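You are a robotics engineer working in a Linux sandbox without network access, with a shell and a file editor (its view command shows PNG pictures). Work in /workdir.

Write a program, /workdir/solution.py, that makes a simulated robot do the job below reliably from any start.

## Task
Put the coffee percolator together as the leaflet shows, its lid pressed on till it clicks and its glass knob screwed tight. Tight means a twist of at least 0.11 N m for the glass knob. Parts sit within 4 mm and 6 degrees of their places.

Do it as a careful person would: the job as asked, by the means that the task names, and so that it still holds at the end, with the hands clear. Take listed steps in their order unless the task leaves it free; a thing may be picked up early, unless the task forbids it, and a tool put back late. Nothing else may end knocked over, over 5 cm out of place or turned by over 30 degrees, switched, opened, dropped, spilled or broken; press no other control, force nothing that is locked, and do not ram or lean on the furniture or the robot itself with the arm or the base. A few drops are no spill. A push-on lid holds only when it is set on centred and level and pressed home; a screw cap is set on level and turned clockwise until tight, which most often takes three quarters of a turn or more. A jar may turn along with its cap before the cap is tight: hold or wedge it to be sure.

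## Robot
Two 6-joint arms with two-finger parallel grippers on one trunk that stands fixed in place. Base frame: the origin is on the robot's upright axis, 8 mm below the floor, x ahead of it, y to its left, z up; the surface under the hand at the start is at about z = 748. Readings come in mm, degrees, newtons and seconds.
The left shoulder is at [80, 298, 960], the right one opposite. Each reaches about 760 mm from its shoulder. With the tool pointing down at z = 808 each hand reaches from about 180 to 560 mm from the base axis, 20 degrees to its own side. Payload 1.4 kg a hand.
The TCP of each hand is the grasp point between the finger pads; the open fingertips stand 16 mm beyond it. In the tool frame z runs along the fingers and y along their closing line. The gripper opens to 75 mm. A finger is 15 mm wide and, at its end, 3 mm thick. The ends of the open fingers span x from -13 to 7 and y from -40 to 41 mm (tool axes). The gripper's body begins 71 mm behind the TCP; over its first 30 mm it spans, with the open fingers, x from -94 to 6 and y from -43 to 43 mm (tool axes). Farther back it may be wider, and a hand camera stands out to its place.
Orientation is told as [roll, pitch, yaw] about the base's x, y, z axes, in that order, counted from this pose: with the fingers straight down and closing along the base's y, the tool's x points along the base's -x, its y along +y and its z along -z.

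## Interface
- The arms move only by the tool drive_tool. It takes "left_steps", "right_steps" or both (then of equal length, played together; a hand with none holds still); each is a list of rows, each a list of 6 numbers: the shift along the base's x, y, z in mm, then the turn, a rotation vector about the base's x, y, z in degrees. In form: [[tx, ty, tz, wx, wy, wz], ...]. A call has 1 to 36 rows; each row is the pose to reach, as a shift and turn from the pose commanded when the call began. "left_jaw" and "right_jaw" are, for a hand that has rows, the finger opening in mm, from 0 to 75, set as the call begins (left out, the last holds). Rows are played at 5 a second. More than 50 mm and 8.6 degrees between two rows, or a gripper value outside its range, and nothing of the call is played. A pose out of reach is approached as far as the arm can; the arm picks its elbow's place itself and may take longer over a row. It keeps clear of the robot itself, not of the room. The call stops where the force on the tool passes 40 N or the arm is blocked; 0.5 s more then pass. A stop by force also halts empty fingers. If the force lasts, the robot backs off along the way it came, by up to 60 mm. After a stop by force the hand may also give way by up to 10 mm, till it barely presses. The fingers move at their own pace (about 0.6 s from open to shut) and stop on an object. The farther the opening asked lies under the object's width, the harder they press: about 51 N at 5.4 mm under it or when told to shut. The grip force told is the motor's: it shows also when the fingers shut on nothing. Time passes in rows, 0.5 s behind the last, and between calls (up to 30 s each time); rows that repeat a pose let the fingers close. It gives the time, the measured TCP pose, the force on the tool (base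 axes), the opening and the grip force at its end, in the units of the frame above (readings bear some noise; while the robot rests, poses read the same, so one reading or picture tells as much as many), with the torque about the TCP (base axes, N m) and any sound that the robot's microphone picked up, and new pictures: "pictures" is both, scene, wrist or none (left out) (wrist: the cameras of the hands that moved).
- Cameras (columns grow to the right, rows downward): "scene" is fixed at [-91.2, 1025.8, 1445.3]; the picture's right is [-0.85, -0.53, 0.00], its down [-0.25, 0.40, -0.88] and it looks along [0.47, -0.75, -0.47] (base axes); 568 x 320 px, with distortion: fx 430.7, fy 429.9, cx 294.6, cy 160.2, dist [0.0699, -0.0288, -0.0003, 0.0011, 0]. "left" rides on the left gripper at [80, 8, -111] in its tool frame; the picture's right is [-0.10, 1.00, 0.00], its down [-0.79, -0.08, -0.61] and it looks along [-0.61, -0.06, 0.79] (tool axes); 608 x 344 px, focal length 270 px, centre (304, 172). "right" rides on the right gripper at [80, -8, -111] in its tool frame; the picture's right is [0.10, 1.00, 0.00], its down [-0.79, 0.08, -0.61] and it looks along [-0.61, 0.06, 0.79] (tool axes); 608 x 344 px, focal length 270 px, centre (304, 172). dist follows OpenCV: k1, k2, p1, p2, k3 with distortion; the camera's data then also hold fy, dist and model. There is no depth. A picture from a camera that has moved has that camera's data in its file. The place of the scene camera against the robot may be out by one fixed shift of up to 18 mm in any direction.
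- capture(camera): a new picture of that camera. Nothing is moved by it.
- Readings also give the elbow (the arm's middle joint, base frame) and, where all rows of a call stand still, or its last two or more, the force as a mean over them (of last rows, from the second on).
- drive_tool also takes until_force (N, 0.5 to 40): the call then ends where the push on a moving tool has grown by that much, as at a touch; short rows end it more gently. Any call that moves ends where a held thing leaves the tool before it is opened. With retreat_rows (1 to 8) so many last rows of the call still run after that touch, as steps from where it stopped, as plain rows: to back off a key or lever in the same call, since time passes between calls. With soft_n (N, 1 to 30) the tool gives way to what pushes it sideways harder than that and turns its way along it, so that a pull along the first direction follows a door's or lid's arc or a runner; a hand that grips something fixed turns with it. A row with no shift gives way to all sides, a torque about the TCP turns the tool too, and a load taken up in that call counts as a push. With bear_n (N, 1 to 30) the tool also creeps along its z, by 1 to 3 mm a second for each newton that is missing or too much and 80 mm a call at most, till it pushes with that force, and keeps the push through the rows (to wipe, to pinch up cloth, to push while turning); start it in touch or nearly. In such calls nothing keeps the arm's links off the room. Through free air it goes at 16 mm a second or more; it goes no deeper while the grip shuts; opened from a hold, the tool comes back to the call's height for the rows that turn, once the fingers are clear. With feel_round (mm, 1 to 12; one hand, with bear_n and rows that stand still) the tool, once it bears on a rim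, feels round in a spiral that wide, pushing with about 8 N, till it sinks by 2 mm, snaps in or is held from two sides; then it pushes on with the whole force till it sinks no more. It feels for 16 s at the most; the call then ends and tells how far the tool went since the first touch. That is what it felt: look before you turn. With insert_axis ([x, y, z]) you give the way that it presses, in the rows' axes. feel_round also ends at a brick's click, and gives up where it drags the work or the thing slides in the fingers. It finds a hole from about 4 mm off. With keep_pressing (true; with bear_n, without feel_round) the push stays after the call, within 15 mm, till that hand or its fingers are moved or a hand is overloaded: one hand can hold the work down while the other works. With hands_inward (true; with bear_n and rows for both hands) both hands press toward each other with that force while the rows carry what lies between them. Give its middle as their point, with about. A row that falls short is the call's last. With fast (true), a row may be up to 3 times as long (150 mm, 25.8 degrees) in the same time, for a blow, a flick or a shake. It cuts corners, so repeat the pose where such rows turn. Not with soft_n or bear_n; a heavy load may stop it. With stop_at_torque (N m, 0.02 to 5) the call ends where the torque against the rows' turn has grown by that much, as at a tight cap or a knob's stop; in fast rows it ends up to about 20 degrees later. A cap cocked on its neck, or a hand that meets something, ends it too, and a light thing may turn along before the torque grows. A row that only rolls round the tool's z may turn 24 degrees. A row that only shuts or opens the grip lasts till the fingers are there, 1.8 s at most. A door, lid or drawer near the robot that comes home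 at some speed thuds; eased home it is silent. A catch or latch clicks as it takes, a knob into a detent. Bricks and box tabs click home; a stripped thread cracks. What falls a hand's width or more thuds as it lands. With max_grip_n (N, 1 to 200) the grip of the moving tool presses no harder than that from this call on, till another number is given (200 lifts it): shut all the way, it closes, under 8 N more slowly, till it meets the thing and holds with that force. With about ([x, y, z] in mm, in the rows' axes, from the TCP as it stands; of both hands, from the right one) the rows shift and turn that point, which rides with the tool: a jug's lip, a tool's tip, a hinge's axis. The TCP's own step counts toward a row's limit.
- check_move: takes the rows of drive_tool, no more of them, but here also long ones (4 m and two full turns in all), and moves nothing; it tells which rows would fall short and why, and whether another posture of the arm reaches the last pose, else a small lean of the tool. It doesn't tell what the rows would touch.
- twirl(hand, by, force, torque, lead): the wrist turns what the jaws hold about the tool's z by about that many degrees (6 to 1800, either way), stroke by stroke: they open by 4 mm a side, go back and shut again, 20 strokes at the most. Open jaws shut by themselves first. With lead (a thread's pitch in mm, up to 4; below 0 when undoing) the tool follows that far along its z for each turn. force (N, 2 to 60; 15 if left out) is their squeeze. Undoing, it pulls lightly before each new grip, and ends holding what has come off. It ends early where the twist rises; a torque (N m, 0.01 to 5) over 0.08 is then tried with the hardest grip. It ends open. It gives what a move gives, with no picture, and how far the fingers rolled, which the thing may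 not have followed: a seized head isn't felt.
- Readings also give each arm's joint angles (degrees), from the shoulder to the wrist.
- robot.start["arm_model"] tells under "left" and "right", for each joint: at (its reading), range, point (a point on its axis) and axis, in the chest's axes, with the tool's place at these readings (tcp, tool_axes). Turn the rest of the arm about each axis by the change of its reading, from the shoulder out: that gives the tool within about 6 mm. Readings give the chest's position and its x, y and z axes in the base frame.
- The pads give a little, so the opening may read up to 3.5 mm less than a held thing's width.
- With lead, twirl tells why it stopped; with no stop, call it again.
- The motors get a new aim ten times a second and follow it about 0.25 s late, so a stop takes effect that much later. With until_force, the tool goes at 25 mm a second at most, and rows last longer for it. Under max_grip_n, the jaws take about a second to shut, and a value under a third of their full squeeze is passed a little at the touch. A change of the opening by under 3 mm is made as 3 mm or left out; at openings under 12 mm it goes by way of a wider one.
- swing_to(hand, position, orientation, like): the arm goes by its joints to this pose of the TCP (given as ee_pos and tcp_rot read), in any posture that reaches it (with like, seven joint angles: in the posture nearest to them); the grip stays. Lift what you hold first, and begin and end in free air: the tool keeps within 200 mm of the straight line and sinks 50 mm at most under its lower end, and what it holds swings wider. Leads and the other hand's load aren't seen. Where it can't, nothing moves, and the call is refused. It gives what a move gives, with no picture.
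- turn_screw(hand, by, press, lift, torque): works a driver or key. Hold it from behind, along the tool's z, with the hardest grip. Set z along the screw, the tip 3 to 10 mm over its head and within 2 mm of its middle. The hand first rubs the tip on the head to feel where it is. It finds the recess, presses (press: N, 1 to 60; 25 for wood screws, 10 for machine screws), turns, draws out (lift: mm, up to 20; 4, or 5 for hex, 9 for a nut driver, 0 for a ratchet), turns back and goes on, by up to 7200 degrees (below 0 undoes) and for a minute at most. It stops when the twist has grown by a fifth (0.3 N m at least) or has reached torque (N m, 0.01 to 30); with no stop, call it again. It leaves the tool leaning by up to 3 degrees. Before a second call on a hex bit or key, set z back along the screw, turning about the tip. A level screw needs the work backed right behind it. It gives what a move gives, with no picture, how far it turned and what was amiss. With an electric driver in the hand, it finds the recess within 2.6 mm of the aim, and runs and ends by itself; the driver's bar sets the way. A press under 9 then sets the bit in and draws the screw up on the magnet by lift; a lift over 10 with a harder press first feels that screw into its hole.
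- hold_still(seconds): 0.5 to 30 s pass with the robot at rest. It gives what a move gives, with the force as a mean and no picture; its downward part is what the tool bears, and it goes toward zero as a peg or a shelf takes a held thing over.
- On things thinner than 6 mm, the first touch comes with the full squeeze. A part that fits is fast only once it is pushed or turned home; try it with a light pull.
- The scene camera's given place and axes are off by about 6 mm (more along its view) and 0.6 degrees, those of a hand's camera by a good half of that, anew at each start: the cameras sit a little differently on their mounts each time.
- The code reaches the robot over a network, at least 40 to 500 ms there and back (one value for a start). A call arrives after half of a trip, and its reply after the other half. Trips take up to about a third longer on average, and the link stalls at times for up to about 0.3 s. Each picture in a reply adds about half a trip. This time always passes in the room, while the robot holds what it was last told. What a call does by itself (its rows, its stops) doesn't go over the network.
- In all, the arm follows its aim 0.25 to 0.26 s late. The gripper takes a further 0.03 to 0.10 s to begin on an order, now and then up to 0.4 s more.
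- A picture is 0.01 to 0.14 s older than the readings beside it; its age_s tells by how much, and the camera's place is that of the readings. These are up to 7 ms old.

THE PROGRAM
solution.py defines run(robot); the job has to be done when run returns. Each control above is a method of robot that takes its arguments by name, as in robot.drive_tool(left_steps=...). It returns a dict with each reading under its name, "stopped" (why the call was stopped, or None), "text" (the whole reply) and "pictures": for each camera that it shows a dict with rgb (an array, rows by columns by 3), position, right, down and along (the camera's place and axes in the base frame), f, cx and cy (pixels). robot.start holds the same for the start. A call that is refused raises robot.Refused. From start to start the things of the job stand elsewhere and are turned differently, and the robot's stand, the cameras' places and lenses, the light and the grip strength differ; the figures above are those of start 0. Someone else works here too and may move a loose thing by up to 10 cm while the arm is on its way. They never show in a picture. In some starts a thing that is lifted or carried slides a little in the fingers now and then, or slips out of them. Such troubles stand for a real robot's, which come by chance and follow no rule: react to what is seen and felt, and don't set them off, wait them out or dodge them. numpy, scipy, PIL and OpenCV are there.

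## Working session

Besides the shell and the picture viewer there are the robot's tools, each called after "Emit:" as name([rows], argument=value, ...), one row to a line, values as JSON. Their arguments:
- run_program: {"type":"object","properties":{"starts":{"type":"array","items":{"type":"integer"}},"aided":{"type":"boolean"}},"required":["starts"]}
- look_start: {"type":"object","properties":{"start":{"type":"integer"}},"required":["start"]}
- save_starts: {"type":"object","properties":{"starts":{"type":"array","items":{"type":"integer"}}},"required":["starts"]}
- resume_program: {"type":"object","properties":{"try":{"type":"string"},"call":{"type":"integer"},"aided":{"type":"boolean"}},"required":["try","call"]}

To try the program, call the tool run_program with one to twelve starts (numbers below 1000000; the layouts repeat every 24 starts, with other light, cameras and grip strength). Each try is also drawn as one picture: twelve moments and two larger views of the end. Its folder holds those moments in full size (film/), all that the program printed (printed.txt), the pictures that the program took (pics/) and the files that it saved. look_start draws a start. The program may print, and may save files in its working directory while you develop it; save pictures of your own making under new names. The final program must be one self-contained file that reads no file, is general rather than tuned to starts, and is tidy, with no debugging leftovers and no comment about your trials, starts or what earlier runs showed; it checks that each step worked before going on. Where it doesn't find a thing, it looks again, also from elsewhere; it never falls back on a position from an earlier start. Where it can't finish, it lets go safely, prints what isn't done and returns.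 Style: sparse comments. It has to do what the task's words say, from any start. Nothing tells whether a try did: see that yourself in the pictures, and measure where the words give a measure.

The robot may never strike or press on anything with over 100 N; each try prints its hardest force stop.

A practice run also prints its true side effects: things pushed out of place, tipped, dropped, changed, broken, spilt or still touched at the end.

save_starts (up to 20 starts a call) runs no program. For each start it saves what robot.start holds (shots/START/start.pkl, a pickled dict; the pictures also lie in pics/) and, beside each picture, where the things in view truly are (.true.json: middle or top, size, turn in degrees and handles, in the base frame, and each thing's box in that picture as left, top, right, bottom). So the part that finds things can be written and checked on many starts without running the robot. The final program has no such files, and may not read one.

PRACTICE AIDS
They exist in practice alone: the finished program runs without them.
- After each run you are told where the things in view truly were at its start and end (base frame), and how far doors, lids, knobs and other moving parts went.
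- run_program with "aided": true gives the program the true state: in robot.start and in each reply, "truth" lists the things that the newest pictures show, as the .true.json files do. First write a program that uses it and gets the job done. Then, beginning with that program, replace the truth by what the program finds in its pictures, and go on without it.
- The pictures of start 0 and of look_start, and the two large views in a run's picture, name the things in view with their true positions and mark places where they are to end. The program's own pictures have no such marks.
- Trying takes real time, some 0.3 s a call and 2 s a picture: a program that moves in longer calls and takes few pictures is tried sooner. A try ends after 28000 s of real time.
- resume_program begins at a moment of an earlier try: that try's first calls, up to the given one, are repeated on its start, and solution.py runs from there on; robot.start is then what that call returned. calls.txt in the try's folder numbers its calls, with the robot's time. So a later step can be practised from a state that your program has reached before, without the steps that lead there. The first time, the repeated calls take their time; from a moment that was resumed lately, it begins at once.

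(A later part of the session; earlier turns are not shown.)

```bash
cd /workdir && cat mod/10_shapes.py; timeout 400 python3 -m dev.sim 529 9 515 1125 1031 57 59
```

```text
# ---------------------------------------------------------------- the parts

BLUE, GOLD, RED, GREY, WIRE, TABLE = range(8, 14)
POT_HEIGHT = 150.0


@dataclass(eq=False)
class Shape:
    """A solid of revolution. Rims, walls, faces and brows (rims seen only in outline) index its (r, z) profile.

    Rests are the tilts in which it can come to lie, the first one on its side.
    """
    name: str
    profile: np.ndarray
    rims: tuple
    walls: tuple
    faces: tuple
    colour: int
    brows: tuple = ()
    rough: float = 0.05
    rests: tuple = ()

    def __post_init__(self):
        self.profile = np.array(self.profile, float)
        self.radius, self.height = self.profile.max(0)

    def hides(self, points, eye):
        length = norm(eye - points, axis=1, keepdims=True)
        ray = (eye - points) / length
        r, z = self.profile.T
        dr, dz = (np.roll(self.profile, -1, 0) - self.profile).T
        dz = np.where(abs(dz) < 1e-3, 1e-3, dz)
        r0, r1 = r + dr / dz * (points[:, 2:] - z), dr / dz * ray[:, 2:]
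        a = (ray[:, :2] ** 2).sum(1, keepdims=True) - r1 * r1
        b = (points[:, :2] * ray[:, :2]).sum(1, keepdims=True) - r0 * r1
        c = (points[:, :2] ** 2).sum(1, keepdims=True) - r0 * r0
        disc = b * b - a * c
        hidden = np.zeros(len(points), bool)
        for sign in (-1, 1):
            t = (-b + sign * np.sqrt(np.maximum(disc, 0))) / (a + 1e-12)
            s = (points[:, 2:] + t * ray[:, 2:] - z) / dz
            hidden |= ((disc > 0) & (t > 0.5) & (t < length) & (s >= 0) & (s <= 1)).any(1)
        return hidden

    def edges(self, eye, step):
        """Points and tangents of the edges that are seen from the eye."""
        points, tangents = [], []
        for i in self.rims + self.brows:
            r, z = self.profile[i]
            n = int(np.clip(2 * np.pi * r / step, 8, 160))
            angle = bearing(eye) + (np.arange(n) + 0.5) * 360 / n
            if i in self.brows:
                slopes = np.diff(self.profile[i - 1:i + 2], axis=0)
                facing = [dz * (direction(angle) @ eye - r) > dr * (eye[2] - z) for dr, dz in slopes]
                angle = angle[facing[0] != facing[1]]
            points.append(r * direction(angle) + z * UP)
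            tangents.append(direction(angle + 90))
        away = norm(eye[:2]) + 1e-6
        for i in self.walls:
            (r, z), (dr, dz) = self.profile[i], self.profile[i + 1] - self.profile[i]
            cosine = (r + dr / dz * (eye[2] - z)) / away
            if abs(cosine) < 1:
                n = int(np.clip(np.hypot(dr, dz) * away / norm(eye) / step, 1, 40))
                s = (np.arange(n)[:, None] + 0.5) / n
                for sign in (-1, 1):
                    out = direction(bearing(eye) + sign * np.arccos(cosine) / RAD)
                    points.append((r + s * dr) * out + (z + s * dz) * UP)
                    tangents.append(np.tile(unit(dr * out + dz * UP), (n, 1)))
        points, tangents = np.vstack(points), np.vstack(tangents)
        seen = ~self.hides(points, eye)
        return points[seen], tangents[seen]

    @cached_property
    def skin(self):
        spots = [self.profile[i] * (1 - s) + self.profile[i + 1] * s for i in self.faces for s in (0.3, 0.7)]
        return np.vstack([r * direction(np.arange(0, 360, 30) + 15 * k) + z * UP for k, (r, z) in enumerate(spots)])

    @cached_property
    def hull(self):
        return np.vstack([r * direction(np.arange(0, 360, 20)) + z * UP for r, z in self.profile])

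    def leaning(self, lean):
        """Its pose on a table when it leans that far along x, with its middle over the origin."""
        X = pose((-self.height / 2 * np.sin(lean * RAD), 0, 0), (0, lean, 0))
        return shifted(X, -min(apply(X, self.hull)[:, 2].min(), 0) * UP)

    @lru_cache(maxsize=4000)
    def pattern(self, away, above):
        """Edges, coloured spots and surrounding table as seen from a camera at (away, 0, above)."""
        eye = np.array([away, 0.0, above])
        around = (self.radius + 8) * direction(np.arange(0, 360, 24))
        step = np.clip(self.radius / 5, 2, 10)
        return *self.edges(eye, step), self.skin[~self.hides(self.skin, eye)], around[~self.hides(around, eye)]


POT = Shape("pot", [(0, 0), (55, 0), (55, 146.7), (56, 146.7), (56, 150), (52.4, 150), (52.4, 90), (52.4, 3), (0, 3)],
            (1, 3, 4, 5), (1,), (1, 5), BLUE)
STEM = Shape("stem", [(0, 0), (34, 1), (22, 8), (3.9, 12), (3.9, 63), (7.2, 63), (7.2, 66), (3.9, 66), (3.9, 154.5),
                      (2, 157), (0, 157)], (1, 5, 6, 9), (3, 7, 8), (1, 2), GREY, rests=(101,))
SPRING = Shape("spring", [(5.1, 1.3), (6.6, 1.3), (6.6, 18.7), (5.1, 18.7)], (1, 2), (1,), (1, 2), WIRE, rough=0.2, rests=(90,))
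BASKET = Shape("basket", [(4.5, 0), (44.5, 0), (44.5, 40), (43.1, 40), (43.1, 2), (7.3, 2), (7.3, 39.5), (4.5, 39.5)],
               (1, 2, 3, 6, 7), (1, 5), (3, 4), GREY)
FILTER = Shape("filter", [(8, 0), (38, 0), (38, 30.3), (39.5, 30.3), (39.5, 33), (36.5, 33), (36.5, 2), (10.8, 2),
                          (10.8, 33), (8, 33)], (1, 3, 4, 5, 7, 8), (1, 7), (1, 5, 6), GOLD)
PLATE = Shape("plate", [(4.3, 0), (45.3, 0), (45.3, 3), (10.7, 3), (10.7, 14), (4.3, 14)], (1, 2, 3, 4, 5), (3,), (2,), GREY)
LID = Shape("lid", [(51.5, 0), (51.5, 8), (56.3, 8), (56.3, 10.2), (22, 20.5), (13, 20.5), (13, 36), (11, 38),
                    (8.7, 38.2), (8.7, 18)], (0, 3, 7, 8), (5,), (3,), BLUE)
CLOSED_POT = Shape("pot", [*POT.profile[:5], *(LID.profile[2:] + (0, 142)), (0, 160)], (1, 3, 6, 10, 11), (1, 8), (1, 6), BLUE)
RING = Shape("seal ring", [(14.1, 0), (20.3, 0), (20.3, 8), (14.1, 8)], (0, 1, 2, 3), (1,), (1, 2), RED, rests=(90,))
KNOB = Shape("knob", [(14.2, 0), (20.4, 0.5), (20.5, 13.3), (19.6, 14), (19.4, 22.5), (16.5, 27.5), (9, 30.5), (0, 31), (0, 0)],
             (0, 1, 2), (1, 3, 4, 5), (3, 4, 5), GREY, (4, 5, 6), rests=(92, 108, 128, 147, 175))
PARTS = (STEM, SPRING, BASKET, FILTER, PLATE, LID, RING, KNOB)


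@dataclass(eq=False)
class Thing:
    """A part at a pose, with the pose expected of it and how far it may lie from that."""
    shape: Shape
    X: np.ndarray
    slack: tuple = (60, 60, 0.2, 0.1, 0.1, 1)
    on_table: bool = True
    pivot: float = 0.0

    def __post_init__(self):
        self.expected = self.X.copy()

    @property
    def spread(self):
        return carry(pose(self.pivot * UP), np.eye(4)) * self.slack

    @property
    def foot(self):
        return self.X[:3, 3]

    @property
    def middle(self):
        return apply(self.X, self.shape.height / 2 * UP)

    @property
    def fallen(self):
        return tilt(self.X) > 45

    @property
    def top(self):
        return apply(self.X, self.shape.height * UP)


529 ste:r42>500,-190 FAIL the stem is out of reach pot[763, 771] eye 0/0.00  7s
9 pot:l49>350,270 spr:l52>530,360 FAIL the plate is out of reach pot[291, 639] eye 369/0.05  11s
515 pot:l50>600,120 FAIL the spring is out of reach pot[569, 684] eye 319/0.01  4s
1125 pot:l39>450,80 FAIL the spring is out of reach pot[447, 544] eye 319/0.29  6s
1031 pot:r42>530,-50 FAIL the stem is out of reach pot[532, 586] eye 0/0.00  7s
57 pot:r39>380,80 spr:r57>520,-100 pot[388, 496] eye 369/0.22  14s
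59 pot:r45>570,-130 bas:l24>430,10 spr:l56>540,130 pot[537, 667] eye 319/0.03  18s
```

```bash
cd /workdir && cat mod/70_assemble.py
```

```text
# ---------------------------------------------------------------- putting it together

LID_LEAN = 5.0
TIGHT = 0.18
KNOB_GRIP = 7.0
TRIAL_SHIFTS = np.array([(0, 0), (0, 0), (1, 0), (-1, 0), (0, 1), (0, -1), (2, 0), (-2, 0), (0, 2), (0, -2)])


class Assembler(Worker):
    def __init__(self, robot):
        super().__init__(robot)
        self.done, self.fetched = [], set()
        self.axis = np.zeros(3)
        self.clicked = self.tight = False
        self.torques = []

    @property
    def pot_foot(self):
        return self.scene.things[POT].foot

    def watch(self, arm, *poses):
        """Posts the other hand where it sees the pot from the side while this one works through the poses."""
        helper, busy = self.other(arm), space_taken(arm, self.bulk(arm, 60), *poses)
        pitch = 40 if self.hold and self.hold.shape is SPRING else 27
        post = lookout(self.scene, helper, self.pot_foot + POT_HEIGHT * UP, busy, bearing(self.pot_foot - arm.root), pitch)
        self.travel(helper, post, 75, right_of_way=False)

    def see_pot(self, arm, cover=()):
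        """Pictures from both hands, brought into line by the pot, and the pot where this arm's readings put it."""
        views, pots = [self.look(arm), self.look(self.other(arm))], []
        for view in views:
            pot = Thing(CLOSED_POT if LID in self.done else POT, pose(self.pot_foot), (3, 3, 2, 0.4, 0.4, 1), False, POT_HEIGHT)
            if view.arm is not arm or len(view.outline(pot, cover)[0]) > 90:
                seek([view], pot, cover)
                if quality(fit([view], [pot], 0, cover, slack=0.01), pot) < 0.4:
                    show(view, [pot], 'nopot')  # DEV
                    raise Setback("the pot is not where it was")
                pots.append(pot)
        views[0].station.slack = (0.01,) * 6
        views[1].shift(pots[0].top - pots[-1].top)
        self.scene.things[POT] = Thing(POT, pose((*(pots[0].top + pots[-1].top)[:2] / 2, self.scene.table)))
        return views, pots[0]

    def trace_spring(self, views, pot):
        hold = self.hold
        views[1].backdrop, hold.backdrop = hold.backdrop, hold.backdrop or views[1]
        held = hold.guess(hold.as_taken, 3, 3, 2)
        seek(views, held, [pot])
        report(self, 'held', views, pot, held, [])  # DEV
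        return held

    def trace_edges(self, views, pot):
        hold = self.hold
        held, slid = hold.guess(hold.Z, 3, 3, 4), hold.guess(hold.Z, 6, 12, 12)
        held.expected = hold.arm.tool @ hold.as_taken
        seek(views, held, [pot])
        found = fit(views, [pot, held], 0)
        if quality(found, held) < 0.5:
            seek(views, slid, [pot])
            if quality(fit(views, [pot, slid], 0), slid) > quality(found, held) + 0.12:
                held, hold.as_taken = slid, inv(views[0].tool) @ slid.X
            found = fit(views, [pot, held], 0)
        report(self, 'held', views, pot, held, found)  # DEV
        return held if quality(found, held) > 0.35 else None

    def see_held(self):
        """The pot and the held part, which may have slid in the fingers."""
        hold = self.hold
        views, pot = self.see_pot(hold.arm, [Thing(hold.shape, hold.arm.tool @ hold.Z)])
        held = (self.trace_spring if hold.shape is SPRING else self.trace_edges)(views, pot)
        if not hold.firm or held is None:
            raise Setback(f"the {hold.shape.name} has slipped")
        hold.Z = inv(views[0].tool) @ held.X
        return pot, held

    def held_in_pot(self):
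        pot, held = self.see_held()
        return inv(pot.X) @ held.X

    def see_seated(self, arm, shape, height=0):
        """The pot, the part in or on it, and the stem."""
        axis = self.axis * (HANDLING[shape].meets == STEM_TIP or shape is STEM)
        seat = pose(axis + max(height, HANDLING[shape].sits) * UP)
        views, pot = self.see_pot(arm, [Thing(shape, shifted(seat, self.pot_foot))])
        stem = Thing(STEM, pot.X @ pose(self.axis + HANDLING[STEM].sits * UP), (3, 3, 0.7, 0.2, 0.2, 1), False, STEM.height)
        below = [Thing(other, pot.X @ pose(self.axis + HANDLING[other].sits * UP)) for other in self.done[1:]]
        results, lean = [], 250 / shape.radius
        for rise, slack in ((0, (2, 2, 2, 1, 1, 1)), *((rise, (4, 4, 5, lean, lean, 1)) for rise in range(5, 45, 12))):
            part = stem if shape is STEM else Thing(shape, shifted(pot.X @ seat, rise * UP), slack, False, shape.height / 2)
            others = [pot] if shape is STEM else [pot, stem, *below]
            seek(views, part, others)
            found = fit(views, [part], 0, others, slack=0.01)
            results.append((quality(found, part) * (apply(inv(pot.X), part.foot)[2] > HANDLING[shape].sits - 4.5), part))
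            report(self, 'seat', views, pot, part, found)  # DEV
            if results[-1][0] > 0.6:
                break
        match, part = max(results, key=first)
        if match < 0.45:
            raise Setback(f"the {shape.name} is not to be seen in its place")
        if shape is FILTER:
            seek(views, stem, [pot, part, *below])
            found = fit(views, [stem], 0, [pot, part, *below], slack=0.01)
            report(self, 'stem', views, pot, stem, found)  # DEV
        elif shape in (BASKET, PLATE) and part.top[2] < stem.top[2]:
            stem.X = shifted(stem.X, (part.top - stem.top) * (1, 1, 0))
        self.axis = apply(inv(pot.X), stem.top) * (1, 1, 0)
        return pot, part, stem

    def look_in(self):
        """Brings the better placed hand over the pot, as upright as it can be, and returns its arm."""
        foot = self.pot_foot
        arm = min(self.arms, key=lambda arm: max(norm((foot - arm.root)[:2]), 500) + norm(foot - arm.tool[:3, 3]) / 100)
        poses = pose(foot + (self.scene.crown_top + 35) * UP, (0, 0, bearing(foot - arm.root))) @ UPRIGHT_GRASPS
        X = poses[np.argmin(strain(arm, poses) + PITCHES / 2)]
        self.travel(arm, X)
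        self.watch(arm, X, shifted(X, -70 * UP))
        arm.grip(60)
        return arm

    def straddle(self, arm, place, opening):
        X = grasp_pose(place, bearing(place - arm.root), tilt(arm.tool @ DOWNWARD))
        arm.grip(opening)
        arm.move(X, step=12)
        arm.nudge(X, FINGERTIP, (0.8, 0.8, 1.2, 1, 1, 6))

    def retake(self, arm, thing, height, lift):
        """Grips a part again that is in or on the pot."""
        handling, aside = HANDLING[thing.shape], direction(bearing(thing.foot - arm.root) + 90)
        self.straddle(arm, apply(thing.X, height * UP) + handling.wall * aside, handling.width + 16)
        return self.lift(arm, thing, arm.tool, height, lift * UP)

    def tamp_ring(self, arm, pot, ring):
        """Pushes a wedged ring down with the fingertips, as near to its high side as the neck allows."""
        out = direction(bearing(pot.foot - arm.root))
        ahead = max(-out @ unit(ring.X[:3, 2] * (1, 1, 0)), -0.5)
        place = apply(pot.X, (HANDLING[RING].sits + RING.height + 24) * UP) + 18.5 * ahead * out
        self.straddle(arm, place, 34 * np.sqrt(1 - ahead ** 2))
        arm.move(shifted(arm.tool, -25 * UP), step=5, free=False)
        say(' tamp', ahead); [show(self.look(a), [], 'tamp') for a in self.arms]  # DEV

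    def align(self, aim, gap=6.0, lean=0.0):
        """Holds the part's foot that far over a point of the pot, on the line along which the shoulder lowers it."""
        hold, arm = self.hold, self.hold.arm
        for _ in range(6):
            pot, held = self.see_held()
            rising = hold.rising
            goal = within_reach(arm, hold.tool_for(apply(pot.X, aim) + gap * rising, lean=lean), hold.foot, 8, 4)
            error, askew = apply(goal, hold.foot) - held.foot, twist(goal @ inv(arm.tool))[3:5]
            if norm(error - error[2] * rising) < 0.75 and abs(error[2]) < 2.5 and norm(askew) < 2:
                break
            if norm(error) > 12:
                arm.move(goal, step=10)
            arm.nudge(goal, hold.foot, (0.45, 0.45, 2, 1.2, 1.2, 8))
        return pot, gap - error[2]

    def dip(self, depth):
        """Lowers the part by the shoulder alone, so that no other joint slips."""
        arm = self.hold.arm
        turn = -depth / arm.levers(arm.q, self.hold.foot)[2, 1]
        arm.follow(arm.q + np.outer((1 / 3, 2 / 3, 1), turn * (JOINTS == 1)), free=False)

    def engage(self, aim, depth):
        """Slips the held part over a tip in the pot, and makes sure that it went on by this depth."""
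        hold = self.hold
        axes = direction(bearing(self.pot_foot - hold.arm.root) + np.array([0, 90]))
        for trial in aim + 1.3 * TRIAL_SHIFTS @ axes:
            gap = self.align(trial, 4 + depth / 2)[1]
            self.dip(gap + depth + 5)
            pot, held = self.see_held()
            offset = apply(inv(pot.X), held.foot) - trial
            if offset[2] < -depth and norm(offset[:2]) < 6:
                return pot
            self.dip(min(offset[2], 0) - 8)
        raise Setback(f"the {hold.shape.name} does not go on")

    def put_stem(self, hold):
        pot = self.see_held()[0]
        above, inside = (hold.tool_for(apply(pot.X, height * UP)) for height in (160, 9))
        hold.arm.move(above, inside, step=15)
        self.stand_stem(self.see_pot(hold.arm)[1], np.zeros(3))

    def stand_stem(self, pot, aim):
        hold = self.hold
        hold.arm.nudge(hold.tool_for(pot.top + aim + (4 - POT_HEIGHT) * UP + 4 * hold.rising), hold.foot, (0.5, 0.5, 2, 1, 1, 8))
        self.dip(6)
        self.axis = np.zeros(3)

    def thread(self, hold):
        if hold.shape is FILTER:
            self.align(self.axis + STEM_TIP * UP)
            self.dip(12)
            pot = self.engage(self.axis + TUBE_TOP * UP, 3)
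        else:
            pot = self.engage(self.axis + STEM_TIP * UP, 8 if hold.shape is SPRING else 3.5)
        self.fetched.add(hold.shape)
        hold.arm.move(hold.tool_for(apply(pot.X, self.axis + HANDLING[hold.shape].let_go * UP)), step=6, free=False)

    def ease_off(self, force):
        arm = self.hold.arm
        arm.play([arm.q + arm.lead_for(arm.q, FINGERTIP, -force * share * UP) for share in (0.6, 0.3, 0)])

    def put_lid(self, hold):
        """Dips the near side of the skirt in first, draws it against the wall, levels the lid and presses."""
        arm, out = hold.arm, direction(bearing(self.pot_foot - hold.arm.root))
        pot, gap = self.align(2.5 * out + POT_HEIGHT * UP, 10, LID_LEAN)
        self.body.heard = ""
        self.dip(gap + 3)
        steps = [hold.tool_for(apply(pot.X, height * UP), lean=lean) for height, lean in ((146, 4), (142, 0))]
        arm.move(*steps, step=4, push=(hold.foot, -1.2 * out - 3 * UP))
        q, hold.taken_at = arm.q, arm.tool
        for force in (10, 16, 22, 28, 34):
            arm.play([q + arm.lead_for(q, FINGERTIP, -(force - less) * UP) for less in (4, 2, 0, 0)])
            say(' press', force, self.body.reply[arm.name + '_ft_force'], self.body.heard)  # DEV
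            if "snap" in self.body.heard or "click" in self.body.heard:
                self.clicked = True
                break
        self.ease_off(force)

    def put_ring(self, hold):
        """The ring goes on only until the inner fingertip meets the neck."""
        self.see_held()
        self.engage(NECK_TOP * UP, min(apply(inv(hold.Z), FINGERTIP)[2] - 0.8, 1.5))

    def put_knob(self, hold):
        """Sets the knob squarely on the neck, as a cocked one doesn't catch the thread."""
        for attempt in range(5):
            self.dip(self.align(NECK_TOP * UP, 5)[1] + 7)
            seat = self.held_in_pot()
            if norm(seat[:2, 3]) < 1.7 + 0.2 * attempt and seat[2, 3] < NECK_TOP - 0.8 + 0.2 * attempt and tilt(seat) < 4:
                return
            self.dip(-9)
        raise Setback("the knob does not go on squarely")

    def mend_knob(self, hold):
        """Tries with a light pull whether the thread has caught. Screws on if so, and otherwise starts afresh."""
        before = self.held_in_pot()
        self.dip(-7)
        if self.held_in_pot()[2, 3] > before[2, 3] + 3:
            self.put_in(hold)
        else:
            self.dip(hold.arm.tool[2, 3] - hold.taken_at[2, 3])
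            self.screw_tight(hold)

    def put_in(self, hold):
        arm, handling = hold.arm, HANDLING[hold.shape]
        above, inside = (hold.tool_for(self.pot_foot + height * UP) for height in (self.scene.crown_top + 25, handling.let_go))
        self.travel(arm, above, then=[inside])
        self.watch(arm, above, inside)
        checkpoint(self, 'over pot')  # DEV
        {STEM: self.put_stem, LID: self.put_lid, RING: self.put_ring, KNOB: self.put_knob}.get(hold.shape, self.thread)(hold)
        self.scene.crown_top = max(self.scene.crown_top, handling.let_go + hold.shape.height + 2)
        if hold.shape is KNOB:
            self.screw_tight(hold)
        else:
            self.let_go()

    def settle(self, shape):
        """Checks that the part sits in its place and the stem in the middle, and mends what doesn't."""
        if shape is SPRING:  # It lies too deep to be seen, but the basket's height tells that it is there.
            shape = STEM
        handling, aim = HANDLING[shape], np.zeros(3)
        for attempt in range(6):
            arm = self.look_in()
            pot, part, stem = self.see_seated(arm, shape)
            seat = inv(pot.X) @ part.X
            amiss = any(np.greater((seat[2, 3] - handling.sits, tilt(seat)), (3, 7) if shape in (RING, KNOB) else (5.5, 4)))
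            if amiss and shape is RING and norm(seat[:2, 3]) < 7:
                self.tamp_ring(arm, pot, part)
            elif shape is KNOB and (amiss or not self.tight):
                self.mend_knob(self.retake(arm, part, KNOB_GRIP, 0))
            elif amiss or (shape is LID and not self.clicked):
                self.put_in(self.retake(arm, part, handling.grips[0], 8))
            elif handling.sits < HANDLING[LID].sits and norm(self.axis) > (1.5 if shape is STEM else 2.3) + 0.15 * attempt:
                aim = (aim - 0.6 * self.axis) * (attempt > 0)
                self.retake(arm, stem, 144, 5)
                self.stand_stem(pot, aim)
                self.let_go()
            else:
                return
        raise Setback(f"the {shape.name} does not sit right")

    def twist_knob(self, angle, force=6):
        """Turns the held knob clockwise about its own axis while pressing on it. Returns the torque that is read."""
        hold, arm = self.hold, self.hold.arm
        axis = pose(apply(arm.tool, hold.foot))
        poses = [axis @ pose(turn=-turn * UP) @ inv(axis) @ arm.tool for turn in np.linspace(0, angle, 3 + angle // 5)]
        aims = arm.led(np.array([arm.q, *(q for X in poses[1:] if (q := arm.joints_for(X)) is not None)]))[0]
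        aims = [arm.q, *aims, aims[-1], aims[-1]]
        arm.play([q + arm.lead_for(q, hold.foot, -min(force, 14 + 14 * row) * UP) for row, q in enumerate(aims)])
        say(' twist', angle, force, self.body.reply[arm.name + '_wrist_torque'], self.body.reply[arm.name + '_ft_force'])  # DEV
        return arm.torque

    def tighten(self, enough):
        """Twists a little further, bearing down ever harder so that the pot doesn't turn along."""
        for force in (16, 22, 28):
            torque = self.twist_knob(6, force)
            self.ease_off(force)
            if torque > enough:
                return True
        return False

    def screw_tight(self, hold):
        """Turns the knob stroke by stroke, until it is felt to be tight in two grips running."""
        arm, self.tight = hold.arm, False
        hold.taken_at, foot = arm.tool, apply(arm.tool, hold.foot)
        turns = [turn for turn in range(45, -46, -15) if abs(turn) < 20 or strain(arm, hold.tool_for(foot, turn)) < 4]
        self.watch(arm, *(hold.tool_for(foot, turn) for turn in turns))
        height = self.held_in_pot()[2, 3]
        now, torques, stiff, felt = 0, self.torques, False, 0
        for _ in range(1000 // (turns[0] - turns[-1])):
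            for turn in [turn for turn in turns if turn < now and (height < HANDLING[KNOB].sits + 2.5 or turn in (0, turns[-1]))]:
                if not stiff:
                    torques.append(self.twist_knob(now - turn))
                elif self.tighten(np.median(torques) + TIGHT):
                    felt += 1
                    break
                now, stiff, felt = turn, not stiff and torques[-1] > np.median(torques) + TIGHT / 2, 0
            self.let_go(17)
            if felt == 2:
                self.tight = True
                return
            foot = apply(arm.tool, hold.foot)
            turns = [turn for turn in turns if turn < 20 or arm.joints_for(hold.tool_for(foot, turn)) is not None]
            arm.move(*(hold.tool_for(foot, turn) for turn in turns[::-1] if turn > now or turn == turns[0]), step=100)
            now = turns[0]
            pot, knob, _ = self.see_seated(arm, KNOB, height)
            before, height = height, apply(inv(pot.X), knob.foot)[2]
            if height < before - 5 or tilt(inv(pot.X) @ knob.X) > 8:  # It is not on the thread.
                return
            arm.nudge(hold.tool_for(knob.foot + (KNOB_GRIP - hold.height) * UP, now), hold.foot, (1, 1, 1.5, 2, 2, 8))
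            arm.grip(0, HANDLING[KNOB].force)
            self.hold = hold
        self.let_go(17)

    def fit_part(self, shape, again):
        if shape in self.scene.things:
            if again and self.done:
                self.settle(self.done[-1])
            hold = self.fetch(shape)
            if shape is not SPRING:
                self.fetched.add(shape)
            self.put_in(hold)
        elif self.hold:  # DEV
            self.put_in(self.hold)  # DEV
        if shape not in self.fetched:
            raise Setback(f"the {shape.name} was not found")
        checkpoint(self, 'settle')  # DEV
        self.settle(shape)

    def stand_pot(self):
        if not self.rearrange(POT, 12) and self.clear_way(POT, grasps(self.scene, POT, self.pot_foot)):
            self.rearrange(POT, 12)

    def assemble(self):
        for shape in (POT, *PARTS):
            if shape in self.done or shape is POT and self.fetched: continue  # DEV
            for attempt, swing in enumerate((0, 0, -14, 12, -7)):
                try:
                    if attempt or not self.scene.things:
                        self.free_hands()
                        self.survey(set(SEARCH_ORDER) - set(self.done) - (self.fetched & {SPRING}), swing)
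                    checkpoint(self, shape.name)  # DEV
                    if shape is POT:
                        self.stand_pot()
                    else:
                        self.fit_part(shape, attempt > 0)
                        self.done.append(shape)
                    break
                except (Setback, np.linalg.LinAlgError) as trouble:
                    print(f"Setback: {trouble}")
                    say('SETBACK', trouble)  # DEV
            else:
                return

    def withdraw(self):
        for _ in range(2):
            with suppress(Setback):
                self.free_hands()
        for arm in self.far_hand_last():
            with suppress(Setback):
                if self.hold:
                    self.let_go()
                self.park(arm)


def run(robot):
    assembler = Assembler(robot)
    assembler.assemble()
    assembler.withdraw()
    missing = [shape.name for shape in PARTS if shape not in assembler.done]
    print("Not fitted: " + ", ".join(missing) if missing else "The percolator is assembled.")
    finish(assembler)  # DEV
```

```bash
cd /workdir && cat mod/60_job.py
```

```text
# ---------------------------------------------------------------- handling things on the table

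SURVEY = ((-35, 250, 1005, 5, 0), (-38, 400, 1005, 15, 0), (-5, 400, 1005, 15, 0), (-20, 440, 990, 20, -20))
SEARCH_ORDER = (POT, LID, FILTER, RING, BASKET, PLATE, STEM, KNOB, SPRING)
POT_WEIGHT = 4.5
SAG = 2 * UP


def homes(arm):
    return [tool_pose(arm.root + 220 * direction(angle * arm.side) + 1000 * UP, angle * arm.side, 8) for angle in (12, 42, 72)]


def loosely(X, shape):
    """A part where the lowered hand expects to see it."""
    slack = (2.3, 3, 3, 10, 3 if shape is KNOB else 0.3, 1) if tilt(X) > 45 else (3, 3, 2.3, 0.3, 0.3, 1)
    return Thing(shape, shifted(X, SAG), slack, False, shape.height / 2)


class Hold:
    """A part between the shut fingers. Z is its pose in the tool frame."""

    def __init__(self, arm, thing, tool, height):
        self.arm, self.shape, self.height, self.taken_at = arm, thing.shape, height, arm.tool
        seen = inv(tool) @ thing.X
        x, y, z = apply(seen, height * UP)
        aside = np.sign(y) * HANDLING[self.shape].wall
        self.Z = pose((x, aside, z), (0, np.arctan2(seen[0, 2], seen[2, 2]) / RAD, 0)) @ pose(-height * UP)
        self.as_taken, self.fallen = self.Z, thing.fallen
        self.backdrop = None

    @property
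    def foot(self):
        return self.Z[:3, 3]

    @property
    def support(self):
        return (self.foot, POT_WEIGHT * UP) if self.shape is POT else None

    @property
    def firm(self):
        width = HANDLING[self.shape].width
        return max(width - 14, 2) < self.arm.opening < width + 3

    @property
    def rising(self):
        """How the shoulder alone moves the part, for each mm of height."""
        lever = self.arm.levers(self.arm.q, self.foot)[:3, 1]
        return lever / lever[2]

    def stances(self):
        """Costs, turns and leans to set the part down in. It rights itself from a small lean; laid down, it is only nearer."""
        if not self.fallen:
            return [(abs(turn) / 20, turn, 0) for turn in (0, -20, 20, -40, 40)]
        way, turns = -np.sign(self.Z[0, 2]), span(100, 25)
        standing = [(abs(turn) / 20 + lean ** 2 / 12, turn, way * lean) for turn in turns for lean in (0, 8, 16, 24)]
        return standing + [(5 * RELAY_COST - abs(turn) / 2, turn, way * self.shape.rests[0]) for turn in turns]

    def guess(self, Z, shift, slide, turn):
        return Thing(self.shape, self.arm.tool @ Z, (shift, 0.6, slide, 0.6, turn, 1), False, self.height + 4)

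    def tool_for(self, foot, turn=0, lean=0):
        return pose(foot, (0, 0, bearing(foot - self.arm.root) + turn)) @ pose(turn=(0, -lean, 0)) @ inv(self.Z)


class Worker:
    def __init__(self, robot):
        self.body = Body(robot)
        self.arms = [Arm(name, self.body) for name in ("left", "right")]
        self.scene = Scene(self.arms)
        self.hold, self.missed = None, []

    def other(self, arm):
        return self.arms[arm is self.arms[0]]

    def look(self, arm):
        return View(self.body.call("capture", camera=arm.name), arm, self.other(arm))

    def bulk(self, arm, jaw=None):
        points = hand_points(round(max(arm.opening, jaw or 0)))
        if self.hold and self.hold.arm is arm:
            points = np.vstack([points, apply(self.hold.Z, self.hold.shape.hull)])
        return points

    def make_room(self, arm, poses, jaw=None):
        other, needed = self.other(arm), space_taken(arm, self.bulk(arm, jaw), arm.tool, *poses)
        gaps = [hands_gap(space_taken(other, self.bulk(other), X), needed) for X in (other.tool, *homes(other))]
        if gaps[0] < ARMS_APART:
            self.park(other, np.minimum(gaps[1:], ARMS_APART + 10).argmax())

    def at_pot(self, X):
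        return POT in self.scene.things and norm((X[:3, 3] - self.scene.things[POT].foot)[:2]) < 40

    def leave_pot(self, arm):
        if self.at_pot(arm.tool):
            rise = self.scene.table + self.scene.crown_top + 16 - apply(arm.tool, self.bulk(arm))[:, 2].min()
            goals = [shifted(arm.tool, by * UP) for by in np.arange(rise, 0, -8)]
            if goals := [goal for goal in goals if arm.joints_for(goal) is not None]:
                arm.move(goals[0], step=12, free=False)

    def travel(self, arm, goal, jaw=None, then=(), right_of_way=True):
        if distance(arm.tool, goal) > 12:
            self.leave_pot(arm)
            poses = route(self.scene, arm, arm.tool, goal, self.bulk(arm, jaw))[1]
            if right_of_way:
                self.make_room(arm, [*poses, *then], jaw)
            arm.move(*poses, jaw=jaw)

    def park(self, arm, aside=0):
        self.travel(arm, homes(arm)[aside], right_of_way=False)

    def far_hand_last(self):
        return sorted(self.arms, key=lambda arm: -arm.side * arm.tool[1, 3])

    def survey(self, wanted, swing=0):
        """Looks over the table with both hands, finds the wanted things and, from them, the arms' errors."""
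        scene, views = self.scene, []
        for arm in self.far_hand_last():
            self.park(arm)
        for arm in self.arms:
            arm.move(tool_pose((290, 300 * arm.side, 1000), 0, 4), jaw=75)
            own = [self.look(arm)]
            for angle, away, height, pitch, aside in SURVEY:
                place = arm.root + away * direction((angle + swing) * arm.side) + height * UP
                arm.move(tool_pose(place, (angle + swing + aside) * arm.side, pitch), jaw=0)
                own.append(self.look(arm))
            arm.move(homes(arm)[0], jaw=40)
            own.append(self.look(arm))
            if not scene.sightings:
                fit_mount(own)
                for view in own:
                    view.update()
                fit_table_tint(own, scene.table)
            views += own
        fresh = not scene.sightings
        for _ in range(2 * fresh):
            scene.calibrate(views)
        known, scene.things = scene.things, {shape: thing for shape, thing in scene.things.items() if shape not in wanted}
        matches = dict.fromkeys(wanted, 0)
        for shape in SEARCH_ORDER:
            if shape in wanted and (found := scene.find(views, shape)):
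                matches[shape] = quality(found, scene.things[shape])
                scene.sightings = [s for s in scene.sightings if not (fresh and s.thing.shape is shape)]
                scene.learn(found, views)
        for shape in (STEM, KNOB, RING):
            if not fresh and matches.get(shape, 1) < 0.68:
                scene.find_fallen(views, shape, max(matches[shape], 0.4 if shape is KNOB else 0.47))
        scene.things = {**known, **scene.things}
        if POT not in scene.things:
            raise Setback("the pot was not found")
        scene.find_handle(views)
        scene.map_table(views)
        say('table', scene.table, 'handle', scene.handle, truth(self, POT))  # DEV
        if not fresh and scene.things.get(SPRING) is not known.get(SPRING):
            self.inspect_spring()

    def inspect_spring(self):
        """Looks at the spring closely from two sides, to tell whether it stands or lies."""
        scene, spring, views = self.scene, self.scene.things[SPRING], []
        options = grasps(scene, SPRING, spring.foot)
        while len(views) < 2 and (grasp := best_grasp(options, SPRING, scene.posts([SPRING]))[1]):
            self.travel(grasp.arm, grasp.X @ BACK, 50)
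            views.append(self.look(grasp.arm))
            options = [other for other in options if abs(other.X[:3, 1] @ grasp.X[:3, 1]) < 0.8]
        guesses = []
        for X in (spring.X, *(pose(spring.foot, angle * UP) @ SPRING.leaning(90) for angle in range(0, 180, 30))):
            things = [loosely(X, SPRING) for _ in views]
            guesses.append((sum(seek([view], thing, scene.others(SPRING)) for view, thing in zip(views, things)), things))
        seen = max(guesses, key=first)[1]
        [show(v, [t], 'inspect') for v, t in zip(views, seen)]; say(' inspect', np.array([g[0] for g in guesses]), truth(self, SPRING))  # DEV
        if seen and seen[0].fallen:
            scene.things[SPRING] = Thing(SPRING, shifted(seen[0].X, (scene.table + SPRING.radius - seen[0].middle[2]) * UP))

    def close_in(self, shape, grasp):
        """Brings the fingers to a part on the table by sight. Returns the part and the tool's pose as seen."""
        scene, arm, noted = self.scene, grasp.arm, self.scene.things[shape]
        say(shape.name, arm.name, 'cost', grasp.cost, 'pitch', PITCHES[grasp.pitch], 'h', grasp.height, 't', self.body.reply['clock'])  # DEV
        self.travel(arm, grasp.X @ BACK, grasp.jaw, then=[grasp.X])
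        thing, earlier = loosely(noted.X, shape), []
        enough = (0.4 - 0.06 * noted.fallen if shape is KNOB else 0.45) - 0.04 * min(self.missed.count(shape), 2)
        for step in range(5):
            views = [*earlier, self.look(arm)]
            found = fit(views, [thing], scene.table, scene.others(shape), slack=0.7) if earlier else []
            if quality(found[-1:], thing) < enough:
                views = views[-1:]
                thing, earlier = (loosely(noted.X, shape), []) if shape is SPRING else (replace(thing), views)
                seek(views, thing, scene.others(shape))
                found = fit(views, [thing], scene.table, scene.others(shape), slack=0.7)
            moved = deviation(thing.X, noted.X, grasp.height * UP)[:3]
            goal = within_reach(arm, shifted(grasp.X, moved) @ inv(motion(views[-1].station.fix)))
            error = apply(goal, FINGERTIP) - apply(arm.tool, FINGERTIP)
            show(views[-1], [thing], 'pick')  # DEV
            say(' pick', qs(found), thing.foot - noted.foot, error)  # DEV
            if quality(found[-1:], thing) < enough:
                self.missed.append(scene.things.pop(shape).shape)
                raise Setback(f"the {shape.name} is not where it was")
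            if abs(error).max() < 1.5 or step == 4:
                return thing, views[-1].tool
            if step == 0:
                arm.move(shifted(goal @ pose((0, 0, -30)), 4 * UP), within_reach(arm, shifted(goal, 4 * UP)), step=15)
            arm.nudge(goal, FINGERTIP, (1.2, 1.2, 1, 1.5, 1.5, 5))

    def lift(self, arm, thing, tool, height, by):
        arm.grip(0, HANDLING[thing.shape].force)
        self.hold = Hold(arm, thing, tool, height)
        say(' grip', arm.opening, self.body.reply[arm.name + '_grasp_force'])  # DEV
        if self.hold.firm:
            arm.move(shifted(arm.tool, by), step=8, push=self.hold.support, free=False)
        if not self.hold.firm:
            raise Setback(f"the fingers missed the {thing.shape.name}")
        return self.hold

    def take(self, shape, grasp):
        thing, tool = self.close_in(shape, grasp)
        self.scene.things.pop(shape)
        return self.lift(grasp.arm, thing, tool, grasp.height, 14 * UP + 3 * direction(bearing(grasp.arm.root - thing.foot)))

    def let_go(self, gap=12):
        arm, shape = self.hold.arm, self.hold.shape
        self.hold = None
        arm.play([arm.q])
        arm.grip(HANDLING[shape].width + gap)

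    def set_down(self, tool):
        hold = self.hold
        hold.arm.move(shifted(tool, 3 * UP), step=6, push=hold.support, free=False)
        hold.arm.move(shifted(tool, -1.5 * UP), step=3, free=False)
        foot = apply(hold.arm.tool, hold.foot)
        self.let_go(22)
        self.scene.things[hold.shape] = Thing(hold.shape, pose((*foot[:2], self.scene.table)))
        hold.arm.move(hold.arm.tool @ BACK, step=15)

    def confirm(self, arm, shape):
        scene, views = self.scene, [self.look(arm)]
        thing = Thing(shape, scene.things[shape].X, (7, 7, 2, 0.3, 0.3, 1), False)
        seek(views, thing, scene.others(shape))
        found = fit(views, [thing], scene.table, scene.others(shape), slack=0.3)
        show(views[-1], [thing], 'confirm')  # DEV
        say(' confirm', qs(found), thing.foot - scene.things[shape].foot, truth(self, shape))  # DEV
        if quality(found, thing) < 0.5:
            raise Setback(f"the {shape.name} did not end up where it was put")
        scene.things[shape] = Thing(shape, pose((*thing.foot[:2], scene.table)))

    def pull_in(self, shape, grasp):
        arm = grasp.arm
        self.close_in(shape, grasp)
        arm.play([arm.q + arm.lead_for(arm.q, FINGERTIP, -force * UP) for force in (2, 4, 6, 6)])
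        show(self.look(arm), [], 'touch'); say(self.body.reply[arm.name + '_ft_force'], apply(arm.tool, FINGERTIP), truth(self, shape))  # DEV
        arm.move(shifted(arm.tool, grasp.pull), step=6, push=(FINGERTIP, 2 * unit(grasp.pull) - 5 * UP))
        show(self.look(arm), [], 'pulled'); say(self.body.reply[arm.name + '_ft_force'], apply(arm.tool, FINGERTIP), truth(self, shape))  # DEV
        arm.move(arm.tool @ BACK, step=15)
        self.scene.things[shape].X = shifted(self.scene.things[shape].X, grasp.pull)
        self.confirm(arm, shape)

    def carry(self, outlook, hold):
        arm, shape = hold.arm, hold.shape
        _, poses, turn = stand_for(outlook, arm.tool, hold)
        if poses is None:
            raise Setback(f"there is no room for the {shape.name}")
        say(' stand', _, (poses[-1] @ hold.Z)[:3, 3], turn, len(poses))  # DEV
        self.make_room(arm, poses)
        arm.move(*poses, step=25, push=hold.support)
        self.scene.handle += turn * (shape is POT)
        self.set_down(shifted(poses[-1], -14 * UP))
        if shape is SPRING or hold.fallen:  # One picture can't tell where these are.
            self.survey([shape])
        else:
            self.confirm(arm, shape)

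    def rearrange(self, shape, gain):
        """Stands a thing elsewhere if that makes the rest of the job easier by at least this much."""
        scene, thing = self.scene, self.scene.things[shape]
        effort, grasp = best_grasp(grasps(scene, shape, thing.foot), shape, scene.posts([shape]))
        if grasp is None:
            return False
        if grasp.pull is not None:
            self.pull_in(shape, grasp)
            return True
        outlook, hold = Outlook(scene, shape), Hold(grasp.arm, thing, grasp.X, grasp.height)
        now = outlook.cost(thing.foot)
        say('rearrange?', shape.name, now, effort)  # DEV
        if now < gain or now < gain + effort / 2 + stand_for(outlook, shifted(grasp.X, 14 * UP), hold)[0]:
            return False
        self.carry(outlook, self.take(shape, grasp))
        return True

    def stand_up(self, thing):
        scene, shape, outlook = self.scene, thing.shape, Outlook(self.scene, thing.shape)
        kinds = [fallen_grasps(scene, thing, *kind) for kind in product(self.arms, HANDLING[shape].fallen_grips, (0, 180))]
        plans = [(IMPOSSIBLE, None)]
        for options in kinds:
            effort, grasp = best_grasp(options, shape, scene.posts([shape]))
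            if grasp is not None:
                hold = Hold(grasp.arm, thing, grasp.X, grasp.height)
                plans.append((effort + stand_for(outlook, shifted(grasp.X, 14 * UP), hold)[0], grasp))
        say('stand up', shape.name, [round(p[0]) for p in plans], truth(self, shape))  # DEV
        if grasp := min(plans, key=first)[1]:
            self.carry(outlook, self.take(shape, grasp))
        elif not any(self.clear_way(shape, options) for options in kinds):
            raise Setback(f"the fallen {shape.name} is out of reach")

    def clear_way(self, shape, options):
        """Moves aside one part that is in the way of the best grasp."""
        scene = self.scene
        grasp = best_grasp(options, shape, scene.posts([shape, *PARTS]))[1]
        return grasp is not None and any(
            gap_to(grasp.points, scene.posts_of(other.shape, other.foot)) < 10 and self.rearrange(other.shape, 20)
            for other in scene.others(shape) if other.shape is not POT)

    def fetch(self, shape):
        scene = self.scene
        for _ in range(9):
            if scene.things[shape].fallen:
                self.stand_up(scene.things[shape])
                continue
            options = grasps(scene, shape, scene.things[shape].foot)
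            cost, grasp = best_grasp(options, shape, scene.posts([shape]), scene.things[POT].foot)
            if cost < RELAY_COST + 15 or not (self.clear_way(shape, options) or self.rearrange(shape, 20)):
                if grasp is None:
                    break
                return self.take(shape, grasp)
        raise Setback(f"the {shape.name} is out of reach")

    def free_hands(self):
        """Sets down what is held, and leaves the hand open."""
        hold = self.hold
        if hold is None:
            return
        if hold.firm and not self.at_pot(hold.taken_at):
            self.travel(hold.arm, shifted(hold.taken_at, 14 * UP))
            self.set_down(hold.taken_at)
        elif hold.firm and hold.arm.tool[2, 3] > hold.taken_at[2, 3] + 12:
            self.leave_pot(hold.arm)
            self.carry(Outlook(self.scene, hold.shape), hold)
        else:
            self.let_go()
```

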